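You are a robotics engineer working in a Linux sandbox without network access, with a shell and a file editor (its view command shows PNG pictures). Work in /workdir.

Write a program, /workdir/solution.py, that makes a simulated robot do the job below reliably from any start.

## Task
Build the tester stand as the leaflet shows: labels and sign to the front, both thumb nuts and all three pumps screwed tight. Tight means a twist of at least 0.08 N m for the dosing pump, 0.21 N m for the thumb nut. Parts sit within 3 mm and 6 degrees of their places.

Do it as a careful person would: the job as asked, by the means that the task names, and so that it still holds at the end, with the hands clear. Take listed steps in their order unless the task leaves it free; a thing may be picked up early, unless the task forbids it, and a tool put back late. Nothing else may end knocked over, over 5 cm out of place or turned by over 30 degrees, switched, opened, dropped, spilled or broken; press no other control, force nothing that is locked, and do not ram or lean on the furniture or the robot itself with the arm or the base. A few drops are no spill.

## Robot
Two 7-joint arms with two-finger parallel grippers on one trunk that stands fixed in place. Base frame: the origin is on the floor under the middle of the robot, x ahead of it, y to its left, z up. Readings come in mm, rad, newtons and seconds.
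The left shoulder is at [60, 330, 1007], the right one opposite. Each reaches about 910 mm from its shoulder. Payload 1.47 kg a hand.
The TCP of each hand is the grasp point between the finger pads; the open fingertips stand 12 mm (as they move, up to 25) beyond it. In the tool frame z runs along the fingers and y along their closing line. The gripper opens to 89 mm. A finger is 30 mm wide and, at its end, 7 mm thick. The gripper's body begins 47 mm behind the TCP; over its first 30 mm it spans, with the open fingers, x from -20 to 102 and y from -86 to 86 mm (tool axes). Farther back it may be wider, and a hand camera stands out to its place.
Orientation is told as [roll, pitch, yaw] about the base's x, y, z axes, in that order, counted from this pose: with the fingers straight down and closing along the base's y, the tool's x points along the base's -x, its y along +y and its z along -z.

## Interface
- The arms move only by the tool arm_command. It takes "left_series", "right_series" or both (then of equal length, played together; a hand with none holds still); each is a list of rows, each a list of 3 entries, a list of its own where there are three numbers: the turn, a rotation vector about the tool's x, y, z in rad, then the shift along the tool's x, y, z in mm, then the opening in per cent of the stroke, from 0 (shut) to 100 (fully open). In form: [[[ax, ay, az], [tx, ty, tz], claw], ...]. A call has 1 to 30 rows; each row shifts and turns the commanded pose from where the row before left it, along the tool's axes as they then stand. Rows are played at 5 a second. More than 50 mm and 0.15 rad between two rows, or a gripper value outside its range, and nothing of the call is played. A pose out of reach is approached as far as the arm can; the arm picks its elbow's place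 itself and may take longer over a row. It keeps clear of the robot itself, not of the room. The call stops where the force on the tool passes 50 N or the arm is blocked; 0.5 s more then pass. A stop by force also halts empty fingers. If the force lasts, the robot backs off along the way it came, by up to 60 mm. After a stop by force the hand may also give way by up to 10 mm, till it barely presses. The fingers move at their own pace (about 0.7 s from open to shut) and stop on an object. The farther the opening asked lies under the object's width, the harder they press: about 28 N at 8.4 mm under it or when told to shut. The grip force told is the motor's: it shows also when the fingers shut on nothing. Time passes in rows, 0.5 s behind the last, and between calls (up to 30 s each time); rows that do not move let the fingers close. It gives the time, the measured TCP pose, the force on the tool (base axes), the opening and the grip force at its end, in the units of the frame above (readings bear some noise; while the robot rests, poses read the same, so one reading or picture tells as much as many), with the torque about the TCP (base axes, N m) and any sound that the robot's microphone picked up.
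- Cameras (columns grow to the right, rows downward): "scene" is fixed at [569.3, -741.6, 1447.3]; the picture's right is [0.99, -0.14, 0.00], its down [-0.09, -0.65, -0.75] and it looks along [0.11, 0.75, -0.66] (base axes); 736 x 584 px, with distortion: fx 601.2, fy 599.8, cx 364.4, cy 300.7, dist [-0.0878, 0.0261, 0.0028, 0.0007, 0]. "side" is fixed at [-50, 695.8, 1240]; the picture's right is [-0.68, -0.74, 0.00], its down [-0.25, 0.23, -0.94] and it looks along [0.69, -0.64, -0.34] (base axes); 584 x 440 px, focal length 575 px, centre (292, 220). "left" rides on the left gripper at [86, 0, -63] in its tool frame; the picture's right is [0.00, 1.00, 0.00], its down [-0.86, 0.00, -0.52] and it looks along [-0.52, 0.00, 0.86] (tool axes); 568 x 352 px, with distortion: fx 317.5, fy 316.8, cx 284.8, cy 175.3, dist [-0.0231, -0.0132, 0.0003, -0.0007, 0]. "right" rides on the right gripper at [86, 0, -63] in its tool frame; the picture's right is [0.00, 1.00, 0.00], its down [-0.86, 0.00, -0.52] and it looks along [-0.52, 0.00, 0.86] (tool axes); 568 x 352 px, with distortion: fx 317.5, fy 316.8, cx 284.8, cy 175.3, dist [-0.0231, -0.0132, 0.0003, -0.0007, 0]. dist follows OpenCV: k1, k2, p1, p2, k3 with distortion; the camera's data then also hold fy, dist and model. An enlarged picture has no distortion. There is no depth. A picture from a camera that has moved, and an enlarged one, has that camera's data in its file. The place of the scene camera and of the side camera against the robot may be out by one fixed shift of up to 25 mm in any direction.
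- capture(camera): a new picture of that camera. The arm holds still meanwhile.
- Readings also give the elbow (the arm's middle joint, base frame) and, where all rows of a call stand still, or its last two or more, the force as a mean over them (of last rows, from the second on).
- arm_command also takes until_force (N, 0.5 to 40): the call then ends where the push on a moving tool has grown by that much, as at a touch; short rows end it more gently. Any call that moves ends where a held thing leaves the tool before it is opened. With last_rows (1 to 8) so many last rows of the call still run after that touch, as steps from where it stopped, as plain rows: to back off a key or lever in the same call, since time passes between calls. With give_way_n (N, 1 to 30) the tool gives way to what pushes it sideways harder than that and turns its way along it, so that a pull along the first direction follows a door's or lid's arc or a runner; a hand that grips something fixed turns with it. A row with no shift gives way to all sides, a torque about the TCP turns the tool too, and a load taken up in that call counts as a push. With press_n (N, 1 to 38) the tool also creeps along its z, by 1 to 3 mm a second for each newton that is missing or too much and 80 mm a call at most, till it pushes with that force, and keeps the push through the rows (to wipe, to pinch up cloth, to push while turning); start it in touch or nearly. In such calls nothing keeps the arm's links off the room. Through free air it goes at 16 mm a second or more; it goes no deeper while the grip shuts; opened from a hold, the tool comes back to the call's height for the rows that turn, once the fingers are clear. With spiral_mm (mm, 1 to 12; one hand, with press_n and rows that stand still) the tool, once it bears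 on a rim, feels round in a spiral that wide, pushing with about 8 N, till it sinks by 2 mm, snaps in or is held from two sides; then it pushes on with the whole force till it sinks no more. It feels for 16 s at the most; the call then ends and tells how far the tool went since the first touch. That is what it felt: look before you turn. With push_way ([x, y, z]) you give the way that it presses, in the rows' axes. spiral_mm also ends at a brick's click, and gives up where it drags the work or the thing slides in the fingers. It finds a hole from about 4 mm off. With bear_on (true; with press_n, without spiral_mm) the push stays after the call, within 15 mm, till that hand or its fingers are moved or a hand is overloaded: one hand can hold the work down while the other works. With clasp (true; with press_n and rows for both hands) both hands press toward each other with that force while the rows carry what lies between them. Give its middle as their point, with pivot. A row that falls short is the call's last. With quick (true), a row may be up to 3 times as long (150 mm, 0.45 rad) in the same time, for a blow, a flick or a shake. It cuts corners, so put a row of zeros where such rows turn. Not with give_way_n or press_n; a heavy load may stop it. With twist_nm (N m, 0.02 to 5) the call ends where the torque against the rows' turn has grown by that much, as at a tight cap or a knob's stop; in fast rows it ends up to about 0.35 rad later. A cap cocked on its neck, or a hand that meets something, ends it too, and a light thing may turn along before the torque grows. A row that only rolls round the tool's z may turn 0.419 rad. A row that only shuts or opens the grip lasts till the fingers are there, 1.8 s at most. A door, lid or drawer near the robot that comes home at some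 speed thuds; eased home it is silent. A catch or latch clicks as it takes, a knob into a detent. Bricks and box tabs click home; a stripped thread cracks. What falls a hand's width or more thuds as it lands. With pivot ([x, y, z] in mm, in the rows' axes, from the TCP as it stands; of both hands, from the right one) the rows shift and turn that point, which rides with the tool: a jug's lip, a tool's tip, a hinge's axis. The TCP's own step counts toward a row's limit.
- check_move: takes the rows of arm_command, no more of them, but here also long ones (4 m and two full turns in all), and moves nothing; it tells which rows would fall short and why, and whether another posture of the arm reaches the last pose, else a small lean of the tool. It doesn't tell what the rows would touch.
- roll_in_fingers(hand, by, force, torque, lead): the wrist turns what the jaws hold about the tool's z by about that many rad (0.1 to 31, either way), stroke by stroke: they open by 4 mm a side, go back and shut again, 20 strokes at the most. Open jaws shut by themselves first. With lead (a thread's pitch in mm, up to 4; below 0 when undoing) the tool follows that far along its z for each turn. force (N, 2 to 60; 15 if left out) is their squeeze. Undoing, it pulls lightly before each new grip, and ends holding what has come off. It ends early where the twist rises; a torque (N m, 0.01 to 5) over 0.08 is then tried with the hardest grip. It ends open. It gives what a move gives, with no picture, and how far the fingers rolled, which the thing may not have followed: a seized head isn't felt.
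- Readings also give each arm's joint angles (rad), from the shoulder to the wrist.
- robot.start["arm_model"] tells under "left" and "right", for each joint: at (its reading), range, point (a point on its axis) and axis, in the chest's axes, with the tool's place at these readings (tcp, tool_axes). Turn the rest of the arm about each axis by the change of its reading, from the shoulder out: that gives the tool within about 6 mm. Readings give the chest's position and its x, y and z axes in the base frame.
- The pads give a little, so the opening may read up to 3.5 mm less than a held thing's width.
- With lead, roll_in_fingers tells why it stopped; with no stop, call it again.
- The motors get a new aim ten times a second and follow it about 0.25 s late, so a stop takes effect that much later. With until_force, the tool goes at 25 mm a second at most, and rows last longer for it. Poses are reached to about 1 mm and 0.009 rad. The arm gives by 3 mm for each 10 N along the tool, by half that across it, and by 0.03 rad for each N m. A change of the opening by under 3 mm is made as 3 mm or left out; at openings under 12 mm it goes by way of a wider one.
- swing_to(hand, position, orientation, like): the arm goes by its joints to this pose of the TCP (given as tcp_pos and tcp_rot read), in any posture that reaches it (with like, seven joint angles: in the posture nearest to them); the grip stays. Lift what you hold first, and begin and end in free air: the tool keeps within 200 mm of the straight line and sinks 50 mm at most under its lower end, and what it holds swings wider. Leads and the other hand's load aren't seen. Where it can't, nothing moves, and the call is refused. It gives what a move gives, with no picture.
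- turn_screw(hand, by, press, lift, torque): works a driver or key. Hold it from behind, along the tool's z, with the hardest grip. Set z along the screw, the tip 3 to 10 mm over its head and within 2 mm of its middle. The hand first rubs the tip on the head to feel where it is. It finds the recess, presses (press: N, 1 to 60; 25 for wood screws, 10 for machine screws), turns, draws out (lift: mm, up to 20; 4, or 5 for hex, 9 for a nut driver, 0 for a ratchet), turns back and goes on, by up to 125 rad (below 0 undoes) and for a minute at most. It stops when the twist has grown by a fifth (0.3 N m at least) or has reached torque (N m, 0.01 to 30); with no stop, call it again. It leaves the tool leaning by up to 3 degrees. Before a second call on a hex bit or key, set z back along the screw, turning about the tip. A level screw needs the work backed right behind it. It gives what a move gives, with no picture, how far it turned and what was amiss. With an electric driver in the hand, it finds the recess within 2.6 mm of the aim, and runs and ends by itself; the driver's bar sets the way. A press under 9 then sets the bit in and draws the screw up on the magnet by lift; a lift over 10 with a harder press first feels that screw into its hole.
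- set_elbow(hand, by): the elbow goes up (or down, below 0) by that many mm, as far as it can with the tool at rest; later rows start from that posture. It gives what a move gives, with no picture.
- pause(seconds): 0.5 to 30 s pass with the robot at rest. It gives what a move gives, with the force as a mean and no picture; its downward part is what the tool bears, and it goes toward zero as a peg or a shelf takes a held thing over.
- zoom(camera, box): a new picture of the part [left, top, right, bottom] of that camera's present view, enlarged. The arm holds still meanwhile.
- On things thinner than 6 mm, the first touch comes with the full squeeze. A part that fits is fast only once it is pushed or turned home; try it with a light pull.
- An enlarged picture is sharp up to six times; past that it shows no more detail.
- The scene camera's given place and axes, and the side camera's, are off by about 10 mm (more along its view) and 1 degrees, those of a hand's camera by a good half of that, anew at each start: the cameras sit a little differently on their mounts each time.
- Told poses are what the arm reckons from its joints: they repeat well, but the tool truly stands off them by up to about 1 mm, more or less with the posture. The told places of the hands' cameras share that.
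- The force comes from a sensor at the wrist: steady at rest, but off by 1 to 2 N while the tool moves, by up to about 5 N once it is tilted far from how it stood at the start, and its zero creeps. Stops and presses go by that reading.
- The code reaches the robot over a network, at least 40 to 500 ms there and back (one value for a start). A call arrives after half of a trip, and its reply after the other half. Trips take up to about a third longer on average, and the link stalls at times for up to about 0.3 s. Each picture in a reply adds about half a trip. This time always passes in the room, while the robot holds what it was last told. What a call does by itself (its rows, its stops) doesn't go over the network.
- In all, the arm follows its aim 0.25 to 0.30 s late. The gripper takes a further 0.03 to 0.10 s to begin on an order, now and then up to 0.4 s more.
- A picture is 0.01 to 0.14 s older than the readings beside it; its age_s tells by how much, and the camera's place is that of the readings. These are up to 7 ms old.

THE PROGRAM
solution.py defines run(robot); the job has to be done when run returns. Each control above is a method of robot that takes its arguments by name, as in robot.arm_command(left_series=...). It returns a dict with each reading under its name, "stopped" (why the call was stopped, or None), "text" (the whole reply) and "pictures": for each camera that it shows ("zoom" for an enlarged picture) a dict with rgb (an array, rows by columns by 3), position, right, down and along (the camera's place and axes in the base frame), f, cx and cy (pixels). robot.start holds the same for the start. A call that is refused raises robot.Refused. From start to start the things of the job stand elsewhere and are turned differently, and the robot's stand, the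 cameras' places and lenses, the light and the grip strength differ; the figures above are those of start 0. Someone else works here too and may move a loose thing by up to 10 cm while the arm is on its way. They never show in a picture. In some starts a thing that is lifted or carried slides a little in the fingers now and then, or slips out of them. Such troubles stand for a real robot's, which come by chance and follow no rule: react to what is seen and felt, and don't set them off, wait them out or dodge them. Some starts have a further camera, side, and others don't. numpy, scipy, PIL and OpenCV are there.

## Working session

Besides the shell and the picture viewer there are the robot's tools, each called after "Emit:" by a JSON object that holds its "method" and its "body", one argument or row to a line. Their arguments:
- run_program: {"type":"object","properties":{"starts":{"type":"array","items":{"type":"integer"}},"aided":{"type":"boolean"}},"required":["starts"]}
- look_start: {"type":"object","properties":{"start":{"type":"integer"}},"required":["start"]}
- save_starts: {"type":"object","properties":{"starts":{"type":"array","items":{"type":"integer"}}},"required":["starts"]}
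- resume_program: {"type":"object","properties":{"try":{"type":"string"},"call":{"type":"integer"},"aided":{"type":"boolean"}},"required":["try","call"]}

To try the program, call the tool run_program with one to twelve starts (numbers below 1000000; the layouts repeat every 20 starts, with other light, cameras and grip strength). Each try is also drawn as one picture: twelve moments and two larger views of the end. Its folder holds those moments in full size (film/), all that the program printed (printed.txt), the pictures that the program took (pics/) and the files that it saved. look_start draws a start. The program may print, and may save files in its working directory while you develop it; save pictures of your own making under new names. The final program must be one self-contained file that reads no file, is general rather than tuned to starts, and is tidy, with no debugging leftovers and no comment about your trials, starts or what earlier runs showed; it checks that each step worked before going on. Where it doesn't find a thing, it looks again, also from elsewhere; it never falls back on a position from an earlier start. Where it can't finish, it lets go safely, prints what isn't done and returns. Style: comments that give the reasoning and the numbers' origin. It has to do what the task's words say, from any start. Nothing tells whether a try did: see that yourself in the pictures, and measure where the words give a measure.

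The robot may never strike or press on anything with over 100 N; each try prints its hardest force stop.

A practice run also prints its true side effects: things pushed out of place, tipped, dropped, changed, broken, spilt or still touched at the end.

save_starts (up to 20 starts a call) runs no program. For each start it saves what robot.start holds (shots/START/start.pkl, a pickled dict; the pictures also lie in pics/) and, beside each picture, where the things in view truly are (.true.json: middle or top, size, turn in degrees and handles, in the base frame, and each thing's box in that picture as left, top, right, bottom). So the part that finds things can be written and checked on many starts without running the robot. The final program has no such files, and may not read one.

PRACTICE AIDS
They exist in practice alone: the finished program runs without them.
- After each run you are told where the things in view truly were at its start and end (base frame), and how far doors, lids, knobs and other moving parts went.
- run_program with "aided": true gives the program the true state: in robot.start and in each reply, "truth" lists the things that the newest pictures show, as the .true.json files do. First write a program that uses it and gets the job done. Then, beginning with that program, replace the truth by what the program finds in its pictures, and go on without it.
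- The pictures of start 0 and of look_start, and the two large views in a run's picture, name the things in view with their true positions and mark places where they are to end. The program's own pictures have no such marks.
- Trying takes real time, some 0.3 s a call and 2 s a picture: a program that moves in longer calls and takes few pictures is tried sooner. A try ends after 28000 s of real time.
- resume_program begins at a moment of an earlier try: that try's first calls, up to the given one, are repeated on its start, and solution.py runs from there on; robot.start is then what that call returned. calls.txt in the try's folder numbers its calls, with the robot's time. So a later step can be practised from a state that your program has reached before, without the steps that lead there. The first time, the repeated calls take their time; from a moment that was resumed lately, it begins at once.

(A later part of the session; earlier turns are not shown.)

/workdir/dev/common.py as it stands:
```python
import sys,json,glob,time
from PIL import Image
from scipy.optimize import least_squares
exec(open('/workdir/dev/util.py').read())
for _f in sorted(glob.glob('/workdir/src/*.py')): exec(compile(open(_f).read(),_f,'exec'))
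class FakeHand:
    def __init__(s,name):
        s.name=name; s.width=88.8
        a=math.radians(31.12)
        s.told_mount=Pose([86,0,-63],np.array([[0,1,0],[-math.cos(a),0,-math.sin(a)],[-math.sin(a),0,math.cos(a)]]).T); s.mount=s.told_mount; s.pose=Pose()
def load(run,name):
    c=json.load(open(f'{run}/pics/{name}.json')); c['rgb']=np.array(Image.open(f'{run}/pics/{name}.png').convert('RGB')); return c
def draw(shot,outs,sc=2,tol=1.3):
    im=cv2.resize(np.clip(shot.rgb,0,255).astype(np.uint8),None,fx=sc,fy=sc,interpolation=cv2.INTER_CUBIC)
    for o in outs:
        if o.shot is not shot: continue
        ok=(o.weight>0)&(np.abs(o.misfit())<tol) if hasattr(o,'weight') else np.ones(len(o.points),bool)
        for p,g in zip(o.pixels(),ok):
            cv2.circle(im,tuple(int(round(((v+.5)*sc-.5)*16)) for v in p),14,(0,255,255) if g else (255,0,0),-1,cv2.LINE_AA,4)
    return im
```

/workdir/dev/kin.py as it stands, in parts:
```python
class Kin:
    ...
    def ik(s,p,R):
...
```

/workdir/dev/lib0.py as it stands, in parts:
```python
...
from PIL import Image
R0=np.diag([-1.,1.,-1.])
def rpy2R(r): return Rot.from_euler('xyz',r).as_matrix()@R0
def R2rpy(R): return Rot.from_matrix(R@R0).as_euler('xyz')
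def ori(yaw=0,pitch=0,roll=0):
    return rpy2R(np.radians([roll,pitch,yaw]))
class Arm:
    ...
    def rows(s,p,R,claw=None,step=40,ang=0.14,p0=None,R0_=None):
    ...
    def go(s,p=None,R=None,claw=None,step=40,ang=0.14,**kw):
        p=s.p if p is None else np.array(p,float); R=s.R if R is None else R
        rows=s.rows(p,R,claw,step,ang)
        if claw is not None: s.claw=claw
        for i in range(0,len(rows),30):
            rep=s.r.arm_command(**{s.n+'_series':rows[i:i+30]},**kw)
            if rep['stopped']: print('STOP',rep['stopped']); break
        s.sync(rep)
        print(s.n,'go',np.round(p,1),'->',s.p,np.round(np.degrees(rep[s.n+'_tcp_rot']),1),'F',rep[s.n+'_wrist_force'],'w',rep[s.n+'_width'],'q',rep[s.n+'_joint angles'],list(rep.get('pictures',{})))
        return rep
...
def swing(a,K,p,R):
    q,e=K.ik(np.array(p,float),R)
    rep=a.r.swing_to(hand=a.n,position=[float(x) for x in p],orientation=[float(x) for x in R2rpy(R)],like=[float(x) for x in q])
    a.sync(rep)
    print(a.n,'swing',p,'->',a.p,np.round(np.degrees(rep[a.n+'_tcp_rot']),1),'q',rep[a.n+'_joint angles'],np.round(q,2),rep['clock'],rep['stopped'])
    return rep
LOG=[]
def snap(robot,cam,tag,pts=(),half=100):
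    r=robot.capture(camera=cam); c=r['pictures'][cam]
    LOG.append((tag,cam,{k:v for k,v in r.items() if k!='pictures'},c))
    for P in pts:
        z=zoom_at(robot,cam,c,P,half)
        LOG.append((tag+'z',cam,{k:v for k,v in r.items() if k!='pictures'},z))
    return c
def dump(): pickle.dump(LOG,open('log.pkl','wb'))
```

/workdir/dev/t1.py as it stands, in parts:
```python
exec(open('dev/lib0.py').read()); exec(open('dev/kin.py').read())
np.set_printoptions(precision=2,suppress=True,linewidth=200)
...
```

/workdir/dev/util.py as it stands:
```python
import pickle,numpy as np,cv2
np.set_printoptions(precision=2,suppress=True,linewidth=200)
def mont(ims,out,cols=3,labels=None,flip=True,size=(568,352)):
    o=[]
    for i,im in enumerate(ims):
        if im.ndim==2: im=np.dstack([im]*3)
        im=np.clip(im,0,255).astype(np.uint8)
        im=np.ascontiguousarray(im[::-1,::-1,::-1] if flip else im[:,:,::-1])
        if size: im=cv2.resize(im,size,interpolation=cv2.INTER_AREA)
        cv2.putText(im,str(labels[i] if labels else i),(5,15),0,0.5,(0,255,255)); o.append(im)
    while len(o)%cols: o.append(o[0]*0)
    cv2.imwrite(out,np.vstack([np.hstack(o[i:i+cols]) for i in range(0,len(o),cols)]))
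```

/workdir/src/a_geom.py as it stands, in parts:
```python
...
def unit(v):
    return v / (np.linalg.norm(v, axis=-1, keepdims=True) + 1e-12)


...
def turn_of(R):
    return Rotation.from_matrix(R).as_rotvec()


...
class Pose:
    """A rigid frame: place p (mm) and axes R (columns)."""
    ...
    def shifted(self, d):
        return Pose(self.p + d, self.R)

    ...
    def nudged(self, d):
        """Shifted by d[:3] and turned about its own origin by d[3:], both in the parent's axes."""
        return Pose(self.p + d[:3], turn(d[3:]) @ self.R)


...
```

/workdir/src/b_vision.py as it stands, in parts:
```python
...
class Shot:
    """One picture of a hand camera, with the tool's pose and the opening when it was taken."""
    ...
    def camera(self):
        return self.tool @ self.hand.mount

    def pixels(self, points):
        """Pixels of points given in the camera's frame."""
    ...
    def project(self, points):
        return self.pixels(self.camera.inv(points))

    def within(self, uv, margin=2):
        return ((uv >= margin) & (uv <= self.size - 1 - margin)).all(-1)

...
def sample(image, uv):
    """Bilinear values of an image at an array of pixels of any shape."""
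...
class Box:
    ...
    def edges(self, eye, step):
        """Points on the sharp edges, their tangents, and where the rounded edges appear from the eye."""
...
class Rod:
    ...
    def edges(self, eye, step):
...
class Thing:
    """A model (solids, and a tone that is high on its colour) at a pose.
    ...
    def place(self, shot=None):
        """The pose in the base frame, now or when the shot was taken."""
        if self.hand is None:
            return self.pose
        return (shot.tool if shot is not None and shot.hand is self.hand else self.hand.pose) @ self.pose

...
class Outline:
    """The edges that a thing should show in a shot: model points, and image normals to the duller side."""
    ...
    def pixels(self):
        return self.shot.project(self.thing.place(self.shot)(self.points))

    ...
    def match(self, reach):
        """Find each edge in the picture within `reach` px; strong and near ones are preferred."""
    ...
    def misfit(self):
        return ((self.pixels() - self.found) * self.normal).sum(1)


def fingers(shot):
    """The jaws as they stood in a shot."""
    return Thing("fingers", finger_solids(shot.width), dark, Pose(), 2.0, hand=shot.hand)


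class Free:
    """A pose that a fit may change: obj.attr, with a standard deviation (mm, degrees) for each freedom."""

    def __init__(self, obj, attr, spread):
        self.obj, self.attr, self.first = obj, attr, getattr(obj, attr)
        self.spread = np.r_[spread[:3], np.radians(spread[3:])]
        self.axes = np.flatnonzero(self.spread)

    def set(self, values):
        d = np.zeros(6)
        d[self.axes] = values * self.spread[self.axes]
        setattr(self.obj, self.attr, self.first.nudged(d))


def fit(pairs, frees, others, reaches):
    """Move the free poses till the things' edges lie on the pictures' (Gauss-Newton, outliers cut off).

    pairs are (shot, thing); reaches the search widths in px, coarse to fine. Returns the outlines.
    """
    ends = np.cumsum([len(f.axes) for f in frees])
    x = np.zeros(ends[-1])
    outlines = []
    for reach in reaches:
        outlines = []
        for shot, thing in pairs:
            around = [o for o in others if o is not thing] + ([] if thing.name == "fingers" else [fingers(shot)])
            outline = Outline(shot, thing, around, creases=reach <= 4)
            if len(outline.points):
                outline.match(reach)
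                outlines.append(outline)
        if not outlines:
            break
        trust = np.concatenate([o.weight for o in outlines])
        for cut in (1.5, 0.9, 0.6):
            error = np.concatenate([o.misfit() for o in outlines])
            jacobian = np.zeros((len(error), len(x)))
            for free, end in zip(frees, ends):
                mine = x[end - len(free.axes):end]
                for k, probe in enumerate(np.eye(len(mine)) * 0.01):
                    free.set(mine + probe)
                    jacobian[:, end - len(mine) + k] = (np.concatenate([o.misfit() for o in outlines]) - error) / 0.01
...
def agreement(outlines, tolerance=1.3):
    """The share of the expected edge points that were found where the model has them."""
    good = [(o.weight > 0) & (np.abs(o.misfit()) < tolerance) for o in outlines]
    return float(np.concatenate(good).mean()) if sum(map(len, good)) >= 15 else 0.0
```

```bash
cd /workdir; python3 - <<'EOF'
import pickle,numpy as np,glob
from scipy.spatial.transform import Rotation as Rot
np.set_printoptions(precision=4,suppress=True,linewidth=200)
print(pickle.load(open('runs/007_start0/log.pkl','rb'))[0][2])
A=[]
for f in glob.glob('shots/*/start.pkl'):
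  r=pickle.load(open(f,'rb'))
  for cam in ('left','right'):
    c=r['pictures'][cam]
    R=Rot.from_euler('xyz',r[cam+'_tcp_rot']).as_matrix()@np.diag([-1,1,-1.])
    A.append(np.r_[R.T@(c['position']-np.array(r[cam+'_tcp_pos'])),R.T@c['along'],R.T@c['right'],c['f'],c['cx']])
A=np.array(A);print(A.mean(0),'\n',A.std(0),np.degrees(np.arctan2(-A[:,3],A[:,5])).mean())
EOF
```

```text
{'stopped': None, 'text': 'taken', 'taken': ''}
[ 86.2246   0.0281 -62.4269  -0.5172   0.0001   0.8559   0.0001   1.      -0.0001 317.5    284.8   ] 
 [0.4775 0.5096 0.4533 0.0008 0.0009 0.0005 0.001  0.     0.0011 0.     0.    ] 31.14442318571449
```

```bash
cd /workdir; python3 - <<'EOF'
import pickle,numpy as np,glob
from scipy.spatial.transform import Rotation as Rot
np.set_printoptions(precision=3,suppress=True,linewidth=200)
L=pickle.load(open('runs/007_start0/log.pkl','rb'))
a=np.radians(31.144); M=np.array([[0,1,0],[-np.cos(a),0,-np.sin(a)],[-np.sin(a),0,np.cos(a)]]).T
def f(c,p):
    R=np.array([c['right'],c['down'],c['along']]).T@M.T
    return R.T@(c['position']-np.array(p)), np.degrees(Rot.from_matrix(R@np.diag([-1,1,-1.])).as_euler('xyz'))
for i,p in [(0,[614.4,-0.4,989.1]),(4,[654.7,22,965.7]),(6,[661.4,44.7,975.4]),(8,[579.6,0,918.8]),(12,[451.7,330.2,1020.7]),(14,[450.7,331.4,1020.9])]: print(*f(L[i][3],p))
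for s in (0,1,2,3):
  r=pickle.load(open(f'shots/{s}/start.pkl','rb'))
  for cam in ('left','right'): print(s,*f(r['pictures'][cam],r[cam+'_tcp_pos']),np.degrees(r[cam+'_tcp_rot']))
EOF
```

```text
[ 85.551   0.579 -62.41 ] [ 0.053 -0.141 -0.254]
[ 85.328  -0.268 -63.093] [ 0.015 -0.    39.674]
[ 85.908  -0.594 -63.086] [ -0.24   24.799 119.681]
[ 85.56    0.512 -62.644] [ -0.205 -24.952   0.35 ]
[ 85.467  -0.107 -62.772] [ 0.191  0.017 29.923]
[ 85.329  -0.281 -62.612] [ 0.206 -0.002 29.921]
0 [ 85.5     0.656 -62.671] [ 0.096  0.088 -0.035] [0.    0.115 0.   ]
0 [ 86.496  -0.736 -61.653] [-0.016 -0.1   -0.01 ] [-0.115 -0.115  0.   ]
1 [ 86.341   0.362 -62.64 ] [ 0.001  0.039 -0.092] [0. 0. 0.]
1 [ 85.755  -0.53  -62.261] [-0.048 -0.041 -0.119] [ 0.    -0.057 -0.115]
2 [ 86.551  -0.294 -62.941] [-0.025  0.042 -0.045] [ 0.     0.115 -0.115]
2 [ 85.85    0.722 -61.991] [-0.042 -0.131 -0.025] [ 0.    -0.115 -0.115]
3 [ 86.791  -0.464 -63.011] [-0.033 -0.007 -0.015] [0. 0. 0.]
3 [ 86.145   0.728 -62.08 ] [ 0.106 -0.054 -0.126] [ 0.115  0.    -0.115]
```

```bash
cd /workdir; cat > dev/models0.py <<'EOF'
def dark(rgb): return -rgb.mean(-1)
def white(rgb): return rgb[...,2]
FD=dict(fw=15.,ft=7.,fe=0.,fl=38.,bt=13.,bw=9.,be=6.,gap=0.)
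def tip_reach(width): return 12+math.sqrt(55**2-(35.5-(88.8-width)/2)**2)-42.0
def finger_solids(width):
    d=FD; tip=tip_reach(width)+d['fe']; out=[]
    for s in (1,-1):
        y=width/2+d['gap']
        out+=[Box((-d['fw'],d['fw']),(s*y,s*(y+d['ft'])),(tip-d['fl'],tip),1.0),
              Box((-d['bw'],d['bw']),(s*(y+3),s*(y+d['bt'])),(tip-60,tip-d['be']),1.0,drawn=False),
              Box((-15,15),(s*(y+2),s*(y+28)),(tip-75,tip-36),1.0,drawn=False)]
    return out
def frame(xs,ys,zs,w,r=0.6):
    (x0,x1),(y0,y1)=xs,ys
    return [Box((x0-w,x0),(y0-w,y1+w),zs,r),Box((x1,x1+w),(y0-w,y1+w),zs,r),Box((x0,x1),(y0-w,y0),zs,r),Box((x0,x1),(y1,y1+w),zs,r)]
BD=dict(hs=10.,tx=-38.,ta=19.,tb=96.,th=16.,px=12.,pa=23.,ph=30.,pitch=70.,sx=55.,sa=2.5,sb=81.,sh=30.,qy=125.,qr=8.,qh=95.,w=3.,ur=4.)
def base_solids(d):
    S=[Box((-68,68),(-145,145),(0,d['hs']),1.0)]
    S+=frame((d['tx']-d['ta'],d['tx']+d['ta']),(-d['tb'],d['tb']),(d['hs']-1,d['th']),d['w'])
    for k in (-1,0,1): S+=frame((d['px']-d['pa'],d['px']+d['pa']),(k*d['pitch']-d['pa'],k*d['pitch']+d['pa']),(d['hs']-1,d['ph']),d['w'])
    S+=frame((d['sx']-d['sa'],d['sx']+d['sa']),(-d['sb'],d['sb']),(d['hs']-1,d['sh']),d['w'])
    for k in (-1,1): S+=[Rod(d['px'],k*d['qy'],d['qr'],(d['hs']-1,d['qh']),drawn=False),Rod(d['px'],k*d['qy'],d['ur'],(d['qh'],123),drawn=False)]
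    return S
def wire(shot,thing,sc=3,col=(255,0,0)):
    im=cv2.resize(np.clip(shot.rgb,0,255).astype(np.uint8),None,fx=sc,fy=sc,interpolation=cv2.INTER_CUBIC)
    for th in (thing if isinstance(thing,list) else [thing]):
      pl=th.place(shot); eye=pl.inv(shot.camera.p)
      for s in th.solids:
        for sh,t,p in s.edges(eye,1.5):
            ok=th.hit(eye,unit(sh-eye))[0]>np.linalg.norm(sh-eye,axis=1)-1.5
            for q in shot.project(pl(p[ok])): cv2.circle(im,tuple(int(round(((v+.5)*sc-.5)*16)) for v in q),10,col,-1,cv2.LINE_AA,4)
    return im
EOF
sed -i 's/31.12/31.144/; s/86,0,-63/86.2,0,-62.4/' dev/common.py
cat > dev/g2.py <<'EOF'
exec(open('dev/common.py').read()); exec(open('dev/models0.py').read())
L=pickle.load(open('runs/007_start0/log.pkl','rb'))
H=FakeHand('left')
shots=[Shot(l[3],H) for l in L[:12]]
base=Thing('base',base_solids(BD),white,Pose([700,0,740]),3.0,True)
t=time.time()
o=fit([(s,base) for s in shots if s.focal[0]<400],[Free(H,'mount',[5,5,5,.7,.7,.7])],[],[12,8,6,5,5])
print(time.time()-t,H.mount.p-H.told_mount.p,np.degrees(turn_of(H.mount.R@H.told_mount.R.T)),agreement(o))
mont([wire(shots[i],[base,fingers(shots[i])],2) for i in (2,5,7,10)],'pics/a.png',2,size=(900,558))
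EOF
python3 dev/g2.py
```

```text
0.32032012939453125 [-1.06  9.87  5.11] [0.79 0.12 0.51] 0.9210799584631361
```

View /workdir/pics/a.png

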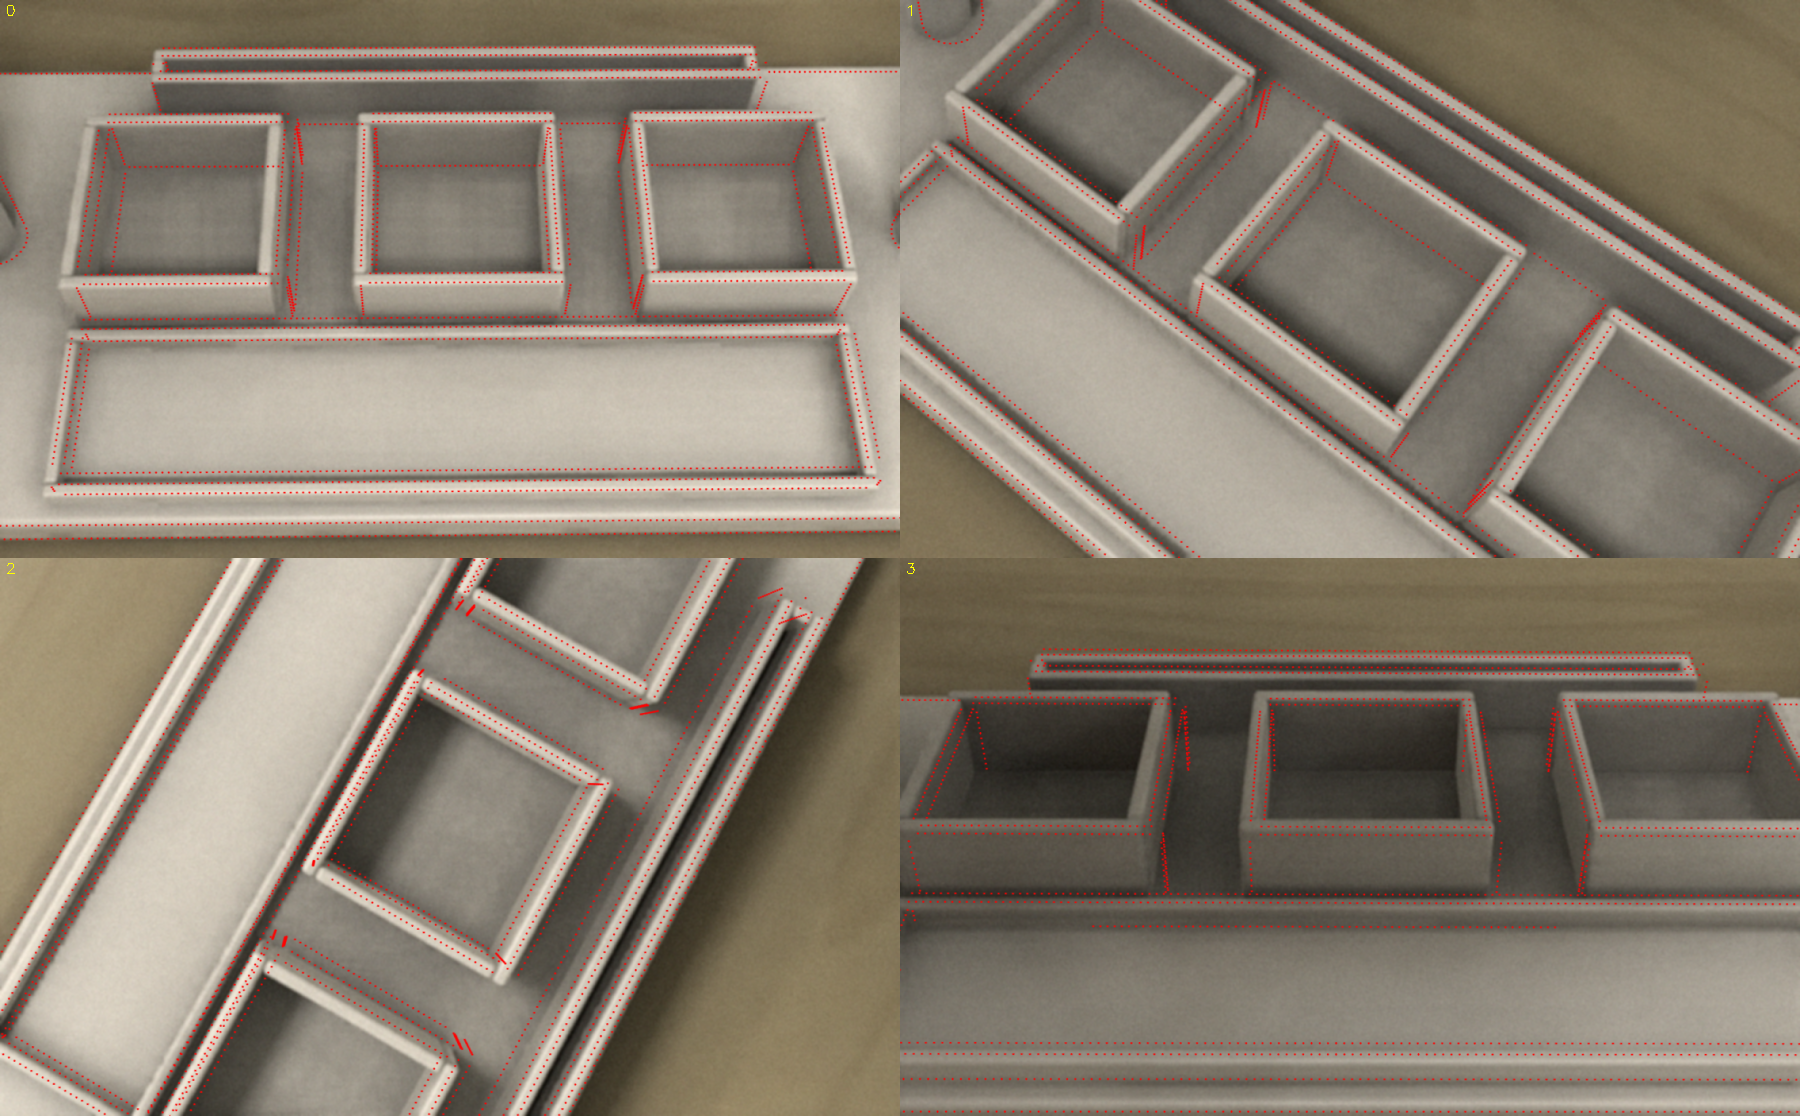

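```bash
cd /workdir; cat >> dev/common.py <<'EOF'
from scipy.spatial import cKDTree
def refine_dims(groups,frees_fn,others,reaches,verbose=True):
    """groups: list of (dims dict, keys, [(shot, thing, make(dims,shot)->solids)]). Joint GN over dims and frees."""
    frees=frees_fn(); ends=np.cumsum([len(f.axes) for f in frees]); x=np.zeros(ends[-1])
    for reach in reaches:
        outs=[];cols=[]
        nk=sum(len(g[1]) for g in groups); k0=0
        for d,keys,items in groups:
            for shot,th,make in items:
                th.solids=make(d,shot)
                o=Outline(shot,th,[a for a in others if a is not th]+([] if th.name=='fingers' else [fingers(shot)]))
                if not len(o.points): continue
                o.match(reach*min(2,shot.focal[0]/317.5)); outs.append(o)
                pl=th.place(shot); eye=pl.inv(shot.camera.p); J=np.zeros((len(o.points),nk))
                P0=np.concatenate([e[2] for s in th.solids if s.drawn for e in s.edges(eye,th.step)]); ii=cKDTree(P0).query(o.points)[1]
                for k,key in enumerate(keys):
                    d2=dict(d); d2[key]+=0.002
                    P=np.concatenate([e[2] for s in make(d2,shot) if s.drawn for e in s.edges(eye,th.step)])
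                    Q=P[ii] if len(P)==len(P0) else P[cKDTree(P).query(o.points)[1]]
                    J[:,k0+k]=np.clip(((shot.project(pl(Q))-o.pixels())*o.normal).sum(1)/0.002,-30,30)
                cols.append(J)
            k0+=len(keys)
        e=np.concatenate([o.misfit() for o in outs]); J=np.zeros((len(e),len(x)))
        sc=np.concatenate([np.full(len(o.points),min(2,o.shot.focal[0]/317.5)) for o in outs])
        for f,end in zip(frees,ends):
            m=x[end-len(f.axes):end]
            for k,pr in enumerate(np.eye(len(m))*0.01):
                f.set(m+pr); J[:,end-len(m)+k]=(np.concatenate([o.misfit() for o in outs])-e)/0.01
            f.set(m)
        J=np.c_[J,np.vstack(cols)]
        w=np.concatenate([o.weight for o in outs])*np.clip(1-(e/(reach*sc))**2,0,1)**2/1.5**2
        N=J.T@(J*w[:,None])+np.diag(np.r_[np.ones(len(x)),np.ones(nk)*0.3])
        dx=np.linalg.solve(N,J.T@(w*e)+np.r_[x,np.zeros(nk)])
        x=x-dx[:len(x)]
        for f,end in zip(frees,ends): f.set(x[end-len(f.axes):end])
        k0=len(x)
        for d,keys,items in groups:
            for key in keys: d[key]-=dx[k0]; k0+=1
    if verbose:
        print('rms',np.sqrt((w*e*e).sum()/w.sum()),'agree',agreement(outs))
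        for d,keys,_ in groups: print({k:round(float(d[k]),2) for k in keys})
    return outs
def mstr(H): return '%s %s'%(H.mount.p-H.told_mount.p,np.degrees(turn_of(H.mount.R@H.told_mount.R.T)))
EOF
cat > dev/g3.py <<'EOF'
exec(open('dev/common.py').read()); exec(open('dev/models0.py').read())
BD.update(pitch=72,px=13,ph=31,sh=29)
L=pickle.load(open('runs/007_start0/log.pkl','rb'))
HL=FakeHand('left');HR=FakeHand('right');H1=FakeHand('left')
shots=[Shot(l[3],HL) for l in L[:12]]+[Shot(l[3],HR) for l in L[18:30]]
shots+=[Shot(load('runs/005_start1',n),H1) for n in '002_left 003_zoom 004_zoom 005_zoom 008_left 009_zoom 010_zoom 011_zoom 014_left 016_zoom 017_zoom 018_zoom'.split()]
base=Thing('base',base_solids(BD),white,Pose([700,0,740]),3.0,True)
for H in (HL,HR,H1):
    o=fit([(s,base) for s in shots if s.focal[0]<400 and s.hand is H and s.camera.p[2]>850],[Free(H,'mount',[5,5,5,.7,.7,.7])],[],[14,10,8,6,5,5]); print(mstr(H),agreement(o))
class Link:
    def __init__(s,shots): s.shots=shots; s._t=shots[0].tool
    @property
    def tool(s): return s._t
    @tool.setter
    def tool(s,v):
        s._t=v
        for a in s.shots: a.tool=v
links=[]
for s in shots:
    if s.focal[0]<400: links.append([s])
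    else: links[-1].append(s)
links=[Link(l) for l in links]; t0=[l.tool for l in links]
keys=[k for k in BD if k not in('qy','qr','qh','ur')]
o=refine_dims([(BD,keys,[(s,base,lambda d,s:base_solids(d)) for s in shots])],lambda:[Free(H,'mount',[5,5,5,.7,.7,.7]) for H in (HL,HR,H1)]+[Free(l,'tool',[.4,.4,.4,.07,.07,.07]) for l in links],[],[3,3,2.5,2.5,2,2,1.5,1.5,1.5])
for H in (HL,HR,H1): print(mstr(H))
for l,t in zip(links,t0): print(l.tool.p-t.p,np.degrees(turn_of(l.tool.R@t.R.T)))
base.solids=base_solids(BD)
mont([wire(shots[i],[base,fingers(shots[i])],2) for i in (29,7,34,28)],'pics/a.png',2,size=(900,558))
EOF
time python3 dev/g3.py
```

```text
[-1.4  10.21  5.25] [0.82 0.19 0.54] 0.9288702928870293
[ 0.21  3.54 -4.45] [ 0.44 -0.21 -0.23] 0.9696335078534032
[ 8.68 -3.82 -4.8 ] [-0.69 -1.59 -0.48] 0.6508264462809917
rms 0.4543383477989807 agree 0.7873551616940531
{'hs': 10.02, 'tx': -36.74, 'ta': 20.33, 'tb': 96.72, 'th': 13.73, 'px': 10.11, 'pa': 22.52, 'ph': 32.39, 'pitch': 71.98, 'sx': 57.19, 'sa': 2.39, 'sb': 80.3, 'sh': 25.95, 'w': 3.45}
[-4.22  4.4   3.06] [0.01 0.8  0.31]
[-1.05  3.46 -5.01] [ 0.47  0.05 -0.19]
[10.12 -2.28 -2.8 ] [-0.52 -2.06 -0.1 ]
[ 0.14 -0.13  0.4 ] [-0.09  0.02 -0.02]
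[-0.08 -0.31 -0.22] [ 0.03  0.05 -0.07]
[-0.55  0.48 -0.19] [0.07 0.15 0.  ]
[-0.41  0.04 -0.49] [-0.06  0.1   0.04]
[0.57 0.07 0.52] [-0.   -0.   -0.01]
[0.2  0.52 0.15] [-0.01 -0.    0.06]
[0.17 0.42 0.24] [-0.05  0.03 -0.01]
[ 0.42 -0.53 -0.59] [ 0.02  0.07 -0.04]
[-0.27  0.04 -0.41] [-0.01 -0.05 -0.03]
[ 0.29 -0.18  0.17] [ 0.01 -0.11 -0.  ]
[-0.19  0.15  0.14] [-0.02  0.15  0.01]
real	0m31.517s
user	0m32.366s
sys	0m0.264s
```

View /workdir/pics/a.png

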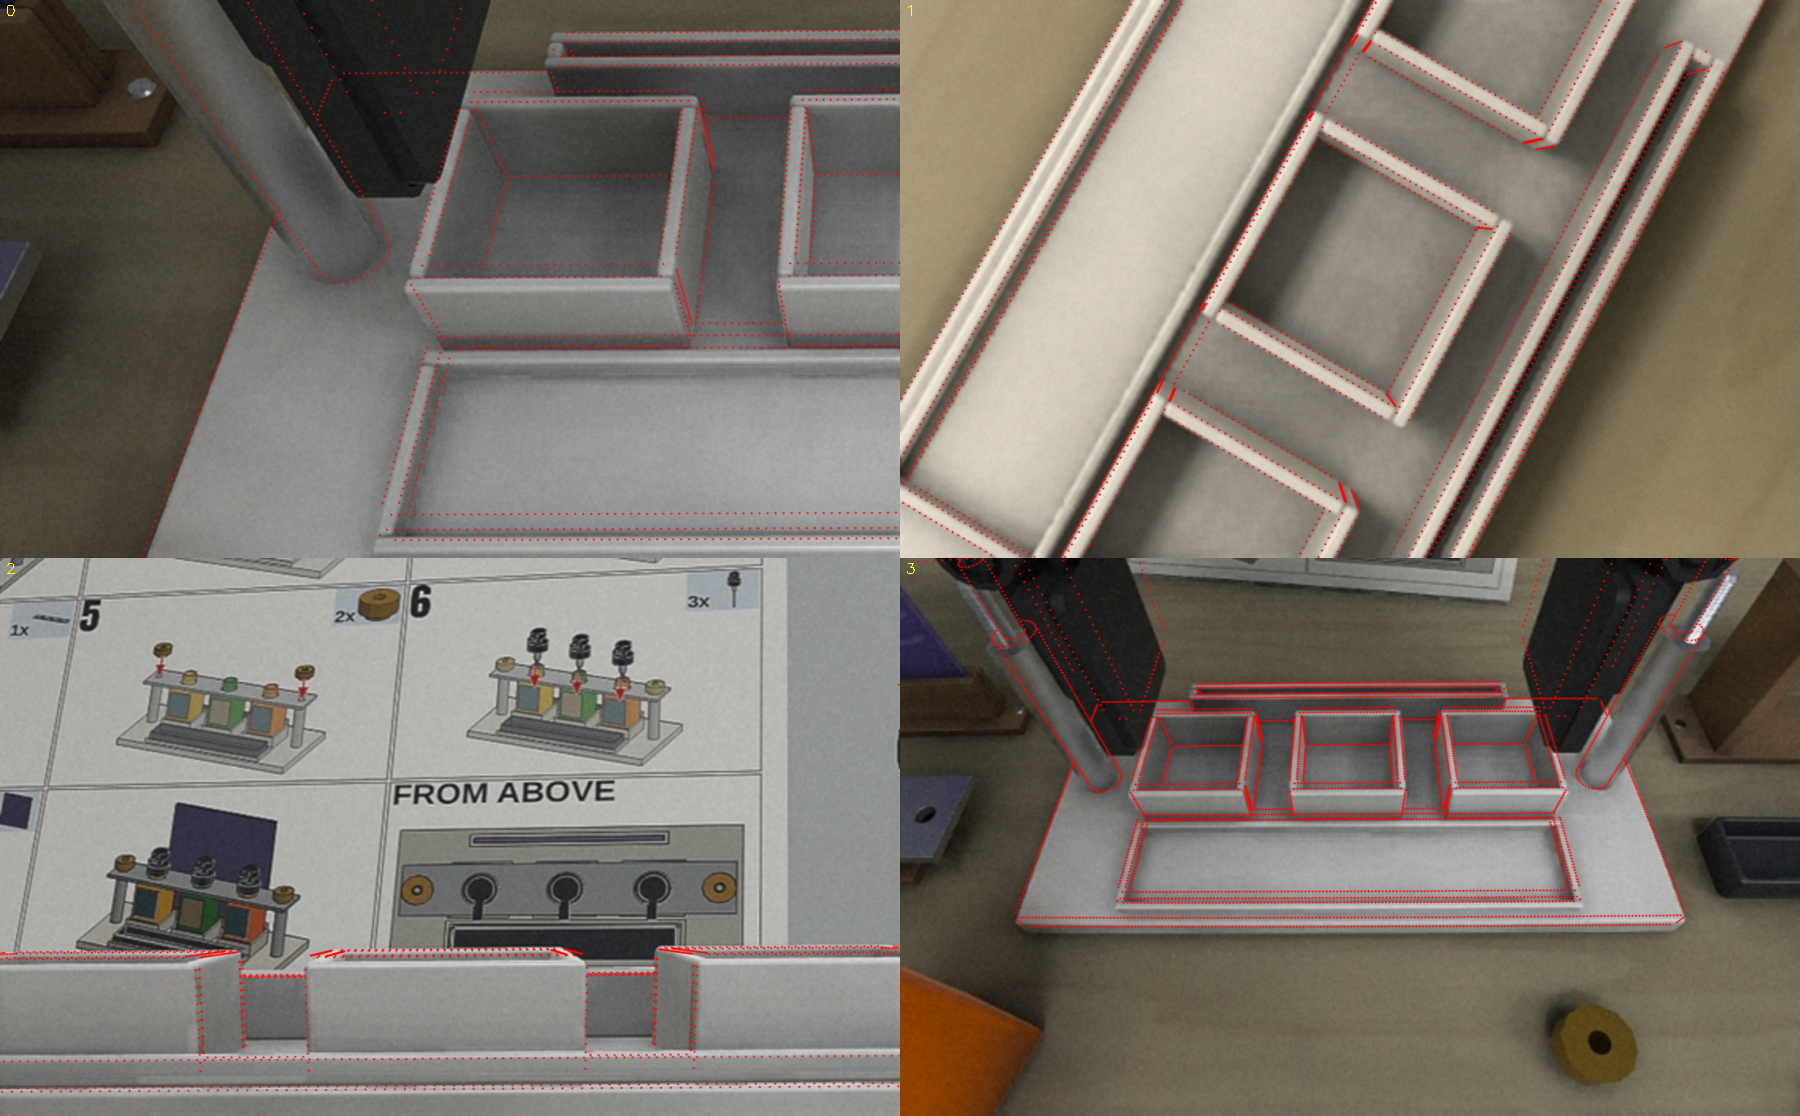

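```bash
cd /workdir; python3 - <<'EOF'
s=open('dev/lib0.py').read()
s=s.replace("def snap(robot,cam,tag,pts=(),half=100):\n    r=robot.capture(camera=cam); c=r['pictures'][cam]","def snap(robot,cam,tag,pts=(),half=100):\n    r=robot.pause(seconds=0.5); c=robot.capture(camera=cam)['pictures'][cam]")
s=s.replace("        print(s.n,'go'","        if VERB: print(s.n,'go'").replace("    print(a.n,'swing'","    if VERB: print(a.n,'swing'").replace("R0=np.diag","VERB=0\nR0=np.diag",1)
open('dev/lib0.py','w').write(s)
EOF
cat > dev/e5.py <<'EOF'
def look(a,tgt,yaw,pitch,dist):
    R=Rot.from_euler('z',yaw,degrees=True).as_matrix()@ori(0,pitch)
    al=R@np.array([-0.52,0,0.855]); cam=np.array(tgt)-al*dist
    return cam-R@np.array([86,0,-63.]),R
def run(robot):
    np.set_printoptions(precision=2,suppress=True,linewidth=200)
    L=Arm(robot,'left'); Rr=Arm(robot,'right')
    KL=Kin(robot.start,'left');KR=Kin(robot.start,'right')
    swing(Rr,KR,[450,-330,1020],ori(-30))
    swing(L,KL,[500,150,1020],ori(0))
    for a,K,sg in ((L,KL,1),(Rr,KR,-1)):
        for tgt,yaw,pitch,dist in [((700,0,770),0,0,330),((690,0,760),0,0,240),((700,0,790),0,-28,250),((700,30*sg,780),45*sg,0,280),((690,0,770),90*sg,0,290),((670,30*sg,770),125*sg,25,300),((660,20*sg,770),160*sg,31,290)]:
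            p,R=look(a,tgt,yaw,pitch,dist)
            q,e=K.ik(p,R)
            if e>1: print('skip',yaw); continue
            a.go(p,R)
            snap(robot,a.n,'base',[(712,110,800),(690,0,770),(712,-110,800)] if yaw==0 and pitch<0 else [],110)
        a.go([500,300*sg,1020],ori(60*sg))
        if sg==1:
            views=[((580,300,790),0,0,330),((685,330,760),10,10,290),((720,300,800),20,-15,380),((640,330,780),85,10,340)]
        else:
            views=[((620,-270,750),0,0,280),((748,-300,840),-10,-30,230),((748,-300,840),-50,-10,230),((640,-280,760),-90,15,280)]
        for tgt,yaw,pitch,dist in views:
            p,R=look(a,tgt,yaw,pitch,dist)
            q,e=K.ik(p,R)
            if e>1: print('skip',yaw,p); continue
            a.go(p,R)
            snap(robot,a.n,'parts',[tgt],110)
        a.go([500,300*sg,1000],ori(20*sg))
        for cl in (60,35,100):
            a.go(claw=cl); robot.pause(seconds=0.5)
            snap(robot,a.n,'finger')
    dump()
EOF
cat dev/lib0.py dev/kin.py dev/e5.py > solution.py
```

```text
(no output)
```

Emit:
{"method": "run_program", "body": {
  "starts": [1,2,3,4]
}}

```text
start 1: the program ran to its end; ended at 115 s after 104 calls; force stops 0; side effects: none; picture: runs/009_start1/film.png
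truly, at the start (base frame, mm): tester bottle middle [608.0, 303.0, 792.0], turned -88.0 degrees; tester bottle middle [572.0, 406.0, 792.0], turned -137.0 degrees; tester bottle middle [577.0, 151.0, 792.0], turned -111.0 degrees; locking plate middle [685.0, 330.0, 758.0], turned -90.0 degrees; drip tray middle [664.0, -268.0, 749.0], turned -91.0 degrees; tester sign middle [770.0, 290.0, 841.0], turned -90.0 degrees; dosing pump middle [748.0, -230.0, 812.0], turned -90.0 degrees; dosing pump middle [748.0, -300.0, 812.0], turned -90.0 degrees; dosing pump middle [748.0, -370.0, 812.0], turned -90.0 degrees; thumb nut middle [583.0, -94.0, 748.0], turned -74.0 degrees; thumb nut middle [550.0, -201.0, 748.0], turned -91.0 degrees
truly, at the end (base frame, mm): tester bottle middle [608.0, 303.0, 792.0], turned -88.0 degrees; tester bottle middle [572.0, 406.0, 792.0], turned -137.0 degrees; tester bottle middle [577.0, 151.0, 792.0], turned -111.0 degrees; locking plate middle [685.0, 330.0, 758.0], turned -90.0 degrees; drip tray middle [664.0, -268.0, 749.0], turned -91.0 degrees; tester sign middle [770.0, 290.0, 841.0], turned -90.0 degrees; dosing pump middle [748.0, -230.0, 812.0], turned -90.0 degrees; dosing pump middle [748.0, -300.0, 812.0], turned -90.0 degrees; dosing pump middle [748.0, -370.0, 812.0], turned -90.0 degrees; thumb nut middle [583.0, -94.0, 748.0], turned -74.0 degrees; thumb nut middle [550.0, -201.0, 748.0], turned -91.0 degrees; tester stand base middle [700.0, 0.0, 801.0], turned -90.0 degrees
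skip 90
skip -90

start 2: the program ran to its end; ended at 104 s after 104 calls; force stops 0; side effects: none; picture: runs/009_start2/film.png
truly, at the start (base frame, mm): tester bottle middle [580.0, 296.0, 792.0], turned -68.0 degrees; tester bottle middle [542.0, 411.0, 792.0], turned -118.0 degrees; tester bottle middle [553.0, 110.0, 792.0], turned -99.0 degrees; locking plate middle [685.0, 330.0, 758.0], turned -90.0 degrees; drip tray middle [615.0, -262.0, 749.0], turned -104.0 degrees; tester sign middle [770.0, 290.0, 841.0], turned -90.0 degrees; dosing pump middle [748.0, -230.0, 812.0], turned -90.0 degrees; dosing pump middle [748.0, -300.0, 812.0], turned -90.0 degrees; dosing pump middle [748.0, -370.0, 812.0], turned -90.0 degrees; thumb nut middle [542.0, -121.0, 748.0], turned -97.0 degrees; thumb nut middle [535.0, -291.0, 748.0], turned -105.0 degrees
truly, at the end (base frame, mm): tester bottle middle [580.0, 296.0, 792.0], turned -68.0 degrees; tester bottle middle [542.0, 411.0, 792.0], turned -118.0 degrees; tester bottle middle [553.0, 110.0, 792.0], turned -99.0 degrees; locking plate middle [685.0, 330.0, 758.0], turned -90.0 degrees; drip tray middle [615.0, -262.0, 749.0], turned -104.0 degrees; tester sign middle [770.0, 290.0, 841.0], turned -90.0 degrees; dosing pump middle [748.0, -230.0, 812.0], turned -90.0 degrees; dosing pump middle [748.0, -300.0, 812.0], turned -90.0 degrees; dosing pump middle [748.0, -370.0, 812.0], turned -90.0 degrees; thumb nut middle [542.0, -121.0, 748.0], turned -97.0 degrees; thumb nut middle [535.0, -291.0, 748.0], turned -105.0 degrees; tester stand base middle [700.0, 0.0, 801.0], turned -90.0 degrees
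skip 90
skip -90

start 3: the program ran to its end; ended at 124 s after 104 calls; force stops 0; side effects: none; picture: runs/009_start3/film.png
truly, at the start (base frame, mm): tester bottle middle [586.0, 312.0, 792.0], turned -93.0 degrees; tester bottle middle [540.0, 410.0, 792.0], turned -113.0 degrees; tester bottle middle [560.0, 209.0, 792.0], turned -81.0 degrees; locking plate middle [685.0, 330.0, 758.0], turned -90.0 degrees; drip tray middle [611.0, -264.0, 749.0], turned -87.0 degrees; tester sign middle [770.0, 290.0, 841.0], turned -90.0 degrees; dosing pump middle [748.0, -230.0, 812.0], turned -90.0 degrees; dosing pump middle [748.0, -300.0, 812.0], turned -90.0 degrees; dosing pump middle [748.0, -370.0, 812.0], turned -90.0 degrees; thumb nut middle [548.0, -218.0, 748.0], turned -116.0 degrees; thumb nut middle [543.0, -270.0, 748.0], turned -105.0 degrees; tester stand base middle [700.0, 0.0, 801.0], turned -90.0 degrees
truly, at the end (base frame, mm): tester bottle middle [586.0, 312.0, 792.0], turned -93.0 degrees; tester bottle middle [540.0, 410.0, 792.0], turned -113.0 degrees; tester bottle middle [560.0, 209.0, 792.0], turned -81.0 degrees; locking plate middle [685.0, 330.0, 758.0], turned -90.0 degrees; drip tray middle [611.0, -264.0, 749.0], turned -87.0 degrees; tester sign middle [770.0, 290.0, 841.0], turned -90.0 degrees; dosing pump middle [748.0, -230.0, 812.0], turned -90.0 degrees; dosing pump middle [748.0, -300.0, 812.0], turned -90.0 degrees; dosing pump middle [748.0, -370.0, 812.0], turned -90.0 degrees; thumb nut middle [548.0, -218.0, 748.0], turned -116.0 degrees; thumb nut middle [543.0, -270.0, 748.0], turned -105.0 degrees; tester stand base middle [700.0, 0.0, 801.0], turned -90.0 degrees
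skip 90
skip -90

start 4: the program ran to its end; ended at 105 s after 104 calls; force stops 0; side effects: none; picture: runs/009_start4/film.png
truly, at the start (base frame, mm): tester bottle middle [574.0, 296.0, 792.0], turned -74.0 degrees; tester bottle middle [609.0, 414.0, 792.0], turned -105.0 degrees; tester bottle middle [559.0, 200.0, 792.0], turned -104.0 degrees; locking plate middle [685.0, 330.0, 758.0], turned -90.0 degrees; drip tray middle [651.0, -296.0, 749.0], turned -89.0 degrees; tester sign middle [770.0, 290.0, 841.0], turned -90.0 degrees; dosing pump middle [748.0, -230.0, 812.0], turned -90.0 degrees; dosing pump middle [748.0, -300.0, 812.0], turned -90.0 degrees; dosing pump middle [748.0, -370.0, 812.0], turned -90.0 degrees; thumb nut middle [549.0, -212.0, 748.0], turned -61.0 degrees; thumb nut middle [577.0, -282.0, 748.0], turned -76.0 degrees
truly, at the end (base frame, mm): tester bottle middle [574.0, 296.0, 792.0], turned -74.0 degrees; tester bottle middle [609.0, 414.0, 792.0], turned -105.0 degrees; tester bottle middle [559.0, 200.0, 792.0], turned -104.0 degrees; locking plate middle [685.0, 330.0, 758.0], turned -90.0 degrees; drip tray middle [651.0, -296.0, 749.0], turned -89.0 degrees; tester sign middle [770.0, 290.0, 841.0], turned -90.0 degrees; dosing pump middle [748.0, -230.0, 812.0], turned -90.0 degrees; dosing pump middle [748.0, -300.0, 812.0], turned -90.0 degrees; dosing pump middle [748.0, -370.0, 812.0], turned -90.0 degrees; thumb nut middle [549.0, -212.0, 748.0], turned -61.0 degrees; thumb nut middle [577.0, -282.0, 748.0], turned -76.0 degrees; tester stand base middle [700.0, 0.0, 801.0], turned -90.0 degrees
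skip 90
skip -90
```

```bash
cd /workdir; ls runs
```

```text
002_start1
003_start1
004_start1
005_start1
007_start0
008_start0
009_start1
009_start2
009_start3
009_start4
```

```bash
cd /workdir; python3 - <<'EOF'
s=open('src/b_vision.py').read()
i=s.index('class Free:')
s=s[:i]+'''class Free:
    """A pose that a fit may change: obj.attr, with a standard deviation (mm, degrees) for each freedom."""

    def __init__(self, obj, attr, spread):
        self.obj, self.attr, self.first = obj, attr, getattr(obj, attr)
        self.spread = np.r_[spread[:3], np.radians(spread[3:])]
        self.axes = np.flatnonzero(self.spread)
        self.values = np.zeros(len(self.axes))

    def set(self, values):
        self.values, d = values, np.zeros(6)
        d[self.axes] = values * self.spread[self.axes]
        setattr(self.obj, self.attr, self.first.nudged(d))


def solve(outlines, frees, cuts):
    """Gauss-Newton steps that move the free poses onto matched edges; misfits over `cut` px are ignored."""
    def misfits():
        return np.concatenate([o.misfit() for o in outlines])

    trust = np.concatenate([o.weight for o in outlines])
    for cut in cuts:
        error, columns = misfits(), []
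        for free in frees:
            values = free.values
            for probe in np.eye(len(values)) * 0.01:
                free.set(values + probe)
                columns.append((misfits() - error) / 0.01)
            free.set(values)
        jacobian, x = np.array(columns).T, np.concatenate([f.values for f in frees])
        # Neighbouring edge points err alike, so each counts as if it were good to 1.5 px only.
        weight = trust * np.clip(1 - (error / cut) ** 2, 0, 1) ** 2 / 1.5 ** 2
        x = x - np.linalg.solve(jacobian.T @ (jacobian * weight[:, None]) + np.eye(len(x)),
                                jacobian.T @ (weight * error) + x)
        for free, values in zip(frees, np.split(x, np.cumsum([len(f.axes) for f in frees]))):
            free.set(values)


def outlines_of(pairs, others, creases=True):
    out = []
    for shot, thing in pairs:
        around = [o for o in others if o is not thing] + ([] if thing.name == "fingers" else [fingers(shot)])
        out.append(Outline(shot, thing, around, creases))
    return [o for o in out if len(o.points)]


def fit(pairs, frees, others, reaches):
    """Match and solve in turn for pairs of (shot, thing), with search widths (px) from coarse to fine."""
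    outlines = []
    for reach in reaches:
        outlines = outlines_of(pairs, others, creases=reach <= 3)
        if not outlines:
            break
        for outline in outlines:
            outline.match(reach)
        solve(outlines, frees, [1.6 * reach, 0.8 * reach])
    return outlines


def grid(*spans):
    """All combinations of (half width, step) ranges, as rows."""
    axes = [np.arange(-round(half / step), round(half / step) + 1) * step for half, step in spans]
    return np.stack(np.meshgrid(*axes, indexing="ij"), -1).reshape(-1, len(spans))


def search(shots, thing, poses, shifts, others):
    """Put the thing at the best of all poses x shifts, judged by the edges that it would have there."""
    best, best_pose = -1.0, poses[0]
    slopes = {}
    for shot in shots:
        smooth = cv2.GaussianBlur(shot.rgb, (0, 0), 1.3)
        layers = np.dstack([smooth, thing.tone(smooth)]).astype(np.float32)
        slopes[shot] = np.gradient(layers, axis=1), np.gradient(layers, axis=0)
    for pose in poses:
        thing.pose, total, count = pose, np.zeros(len(shifts)), 10
        for o in outlines_of([(s, thing) for s in shots], others, creases=False):
            pick = slice(None, None, len(o.points) // 150 + 1)
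            place, normal = thing.place(o.shot), o.normal[pick]
            uv = o.shot.project(place(o.points[pick]) + (shifts @ (place.R @ pose.R.T).T)[:, None])
            slope = sum(sample(slopes[o.shot][k], uv) * normal[:, k, None] for k in (0, 1))
            strength = np.minimum(np.linalg.norm(slope[..., :3], axis=-1) / 12, 1) * (slope[..., 3] < 0)
            total, count = total + (strength * o.shot.within(uv)).sum(1), count + len(normal)
        if total.max() / count > best:
            best, best_pose = total.max() / count, pose.shifted(shifts[total.argmax()])
    thing.pose = best_pose
    return best


def agreement(outlines, tolerance=1.3):
    """The share of the expected edge points that were found where the model has them."""
    good = [(o.weight > 0) & (np.abs(o.misfit()) < tolerance) for o in outlines]
    return float(np.concatenate(good).mean()) if sum(map(len, good)) >= 15 else 0.0
'''
open('src/b_vision.py','w').write(s)
EOF
cat >> dev/common.py <<'EOF'
class Link:
    def __init__(s,shots): s.shots=shots; s._t=shots[0].tool; s.t0=s._t
    @property
    def tool(s): return s._t
    @tool.setter
    def tool(s,v):
        s._t=v
        for a in s.shots: a.tool=v
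def loadlog(f):
    L=pickle.load(open(f,'rb')); H={n:FakeHand(n) for n in ('left','right')}; out=[]
    for tag,cam,r,c in L:
        H[cam].width=r[cam+'_width']; s=Shot(c,H[cam]); s.tag=tag; s.camtool=s.tool
        s.read=Pose(r[cam+'_tcp_pos'],Rotation.from_euler('xyz',r[cam+'_tcp_rot']).as_matrix()@DOWN); s.tool=s.read; out.append(s)
    return H,out
EOF
cat > dev/g4.py <<'EOF'
exec(open('dev/common.py').read()); exec(open('dev/models0.py').read())
BD.update({'hs': 10., 'tx': -38, 'ta': 19.5, 'tb': 96.5, 'th': 15, 'px': 10., 'pa': 23, 'ph': 32., 'pitch': 72, 'sx': 57, 'sa': 2.5, 'sb': 81, 'sh': 26, 'w': 3})
base=Thing('base',base_solids(BD),white,Pose([700,0,740]),3.0,True)
hands=[];shots=[]
for k in (1,2,3,4):
    H,S=loadlog(f'runs/009_start{k}/log.pkl'); shots+=S
    for h in H.values():
        hands.append(h); outs=[]
        for s in S:
            if s.hand is h and s.tag=='base':
                sc=search([s],base,[Pose([700,0,740],rz(a)) for a in (-1,0,1)],grid((18,1.5),(18,1.5),(0,1)),[])
                o=fit([(s,base)],[Free(base,'pose',[5,5,5,.7,.7,.7])],[],[5,4,3,2]); outs+=o
        base.pose=Pose([700,0,740])
        solve(outs,[Free(h,'mount',[5,5,5,.7,.7,.7])],[60,30,10,5,3]); print(k,h.name,mstr(h),agreement(outs))
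links=[]
for s in shots:
    if s.focal[0]<400: links.append([s])
    else: links[-1].append(s)
links=[Link(l) for l in links if l[0].tag=='base']
keys=[k for k in BD if k not in('qy','qr','qh','ur')]
bs=[s for s in shots if s.tag.startswith('base')]
mont([wire(s,[base,fingers(s)],2) for s in (bs[0],bs[3],bs[4],bs[8])],'pics/a.png',2,size=(900,558))
pickle.dump([h.mount.p for h in hands]+[h.mount.R for h in hands],open('dev/mounts0.pkl','wb'))
EOF
time python3 dev/g4.py
```

```text
1 left [ 3.86 -2.01 -6.16] [-0.53 -0.96 -0.17] 0.6876423690205011
1 right [2.18 4.21 5.49] [-0.13 -1.27 -0.85] 0.6574178935447339
2 left [-1.25  2.51 -3.2 ] [ 0.26 -0.16  0.79] 0.7512091038406827
2 right [-2.53 -1.25  9.09] [-0.49 -0.26 -0.27] 0.4320690631191622
3 left [20.92 -3.32 23.72] [-0.25 -4.75 -0.02] 0.29206798866855527
3 right [-4.65 -1.24  6.25] [ 0.11 -1.19  0.17] 0.5921162985742242
4 left [ 5.21 -1.26  4.28] [ 0.42 -0.4  -0.27] 0.5430417076253335
4 right [-6.98  0.94  5.63] [ 0.08 -0.6   0.51] 0.6405788956020795
real	0m9.723s
user	0m8.994s
sys	0m0.589s
```

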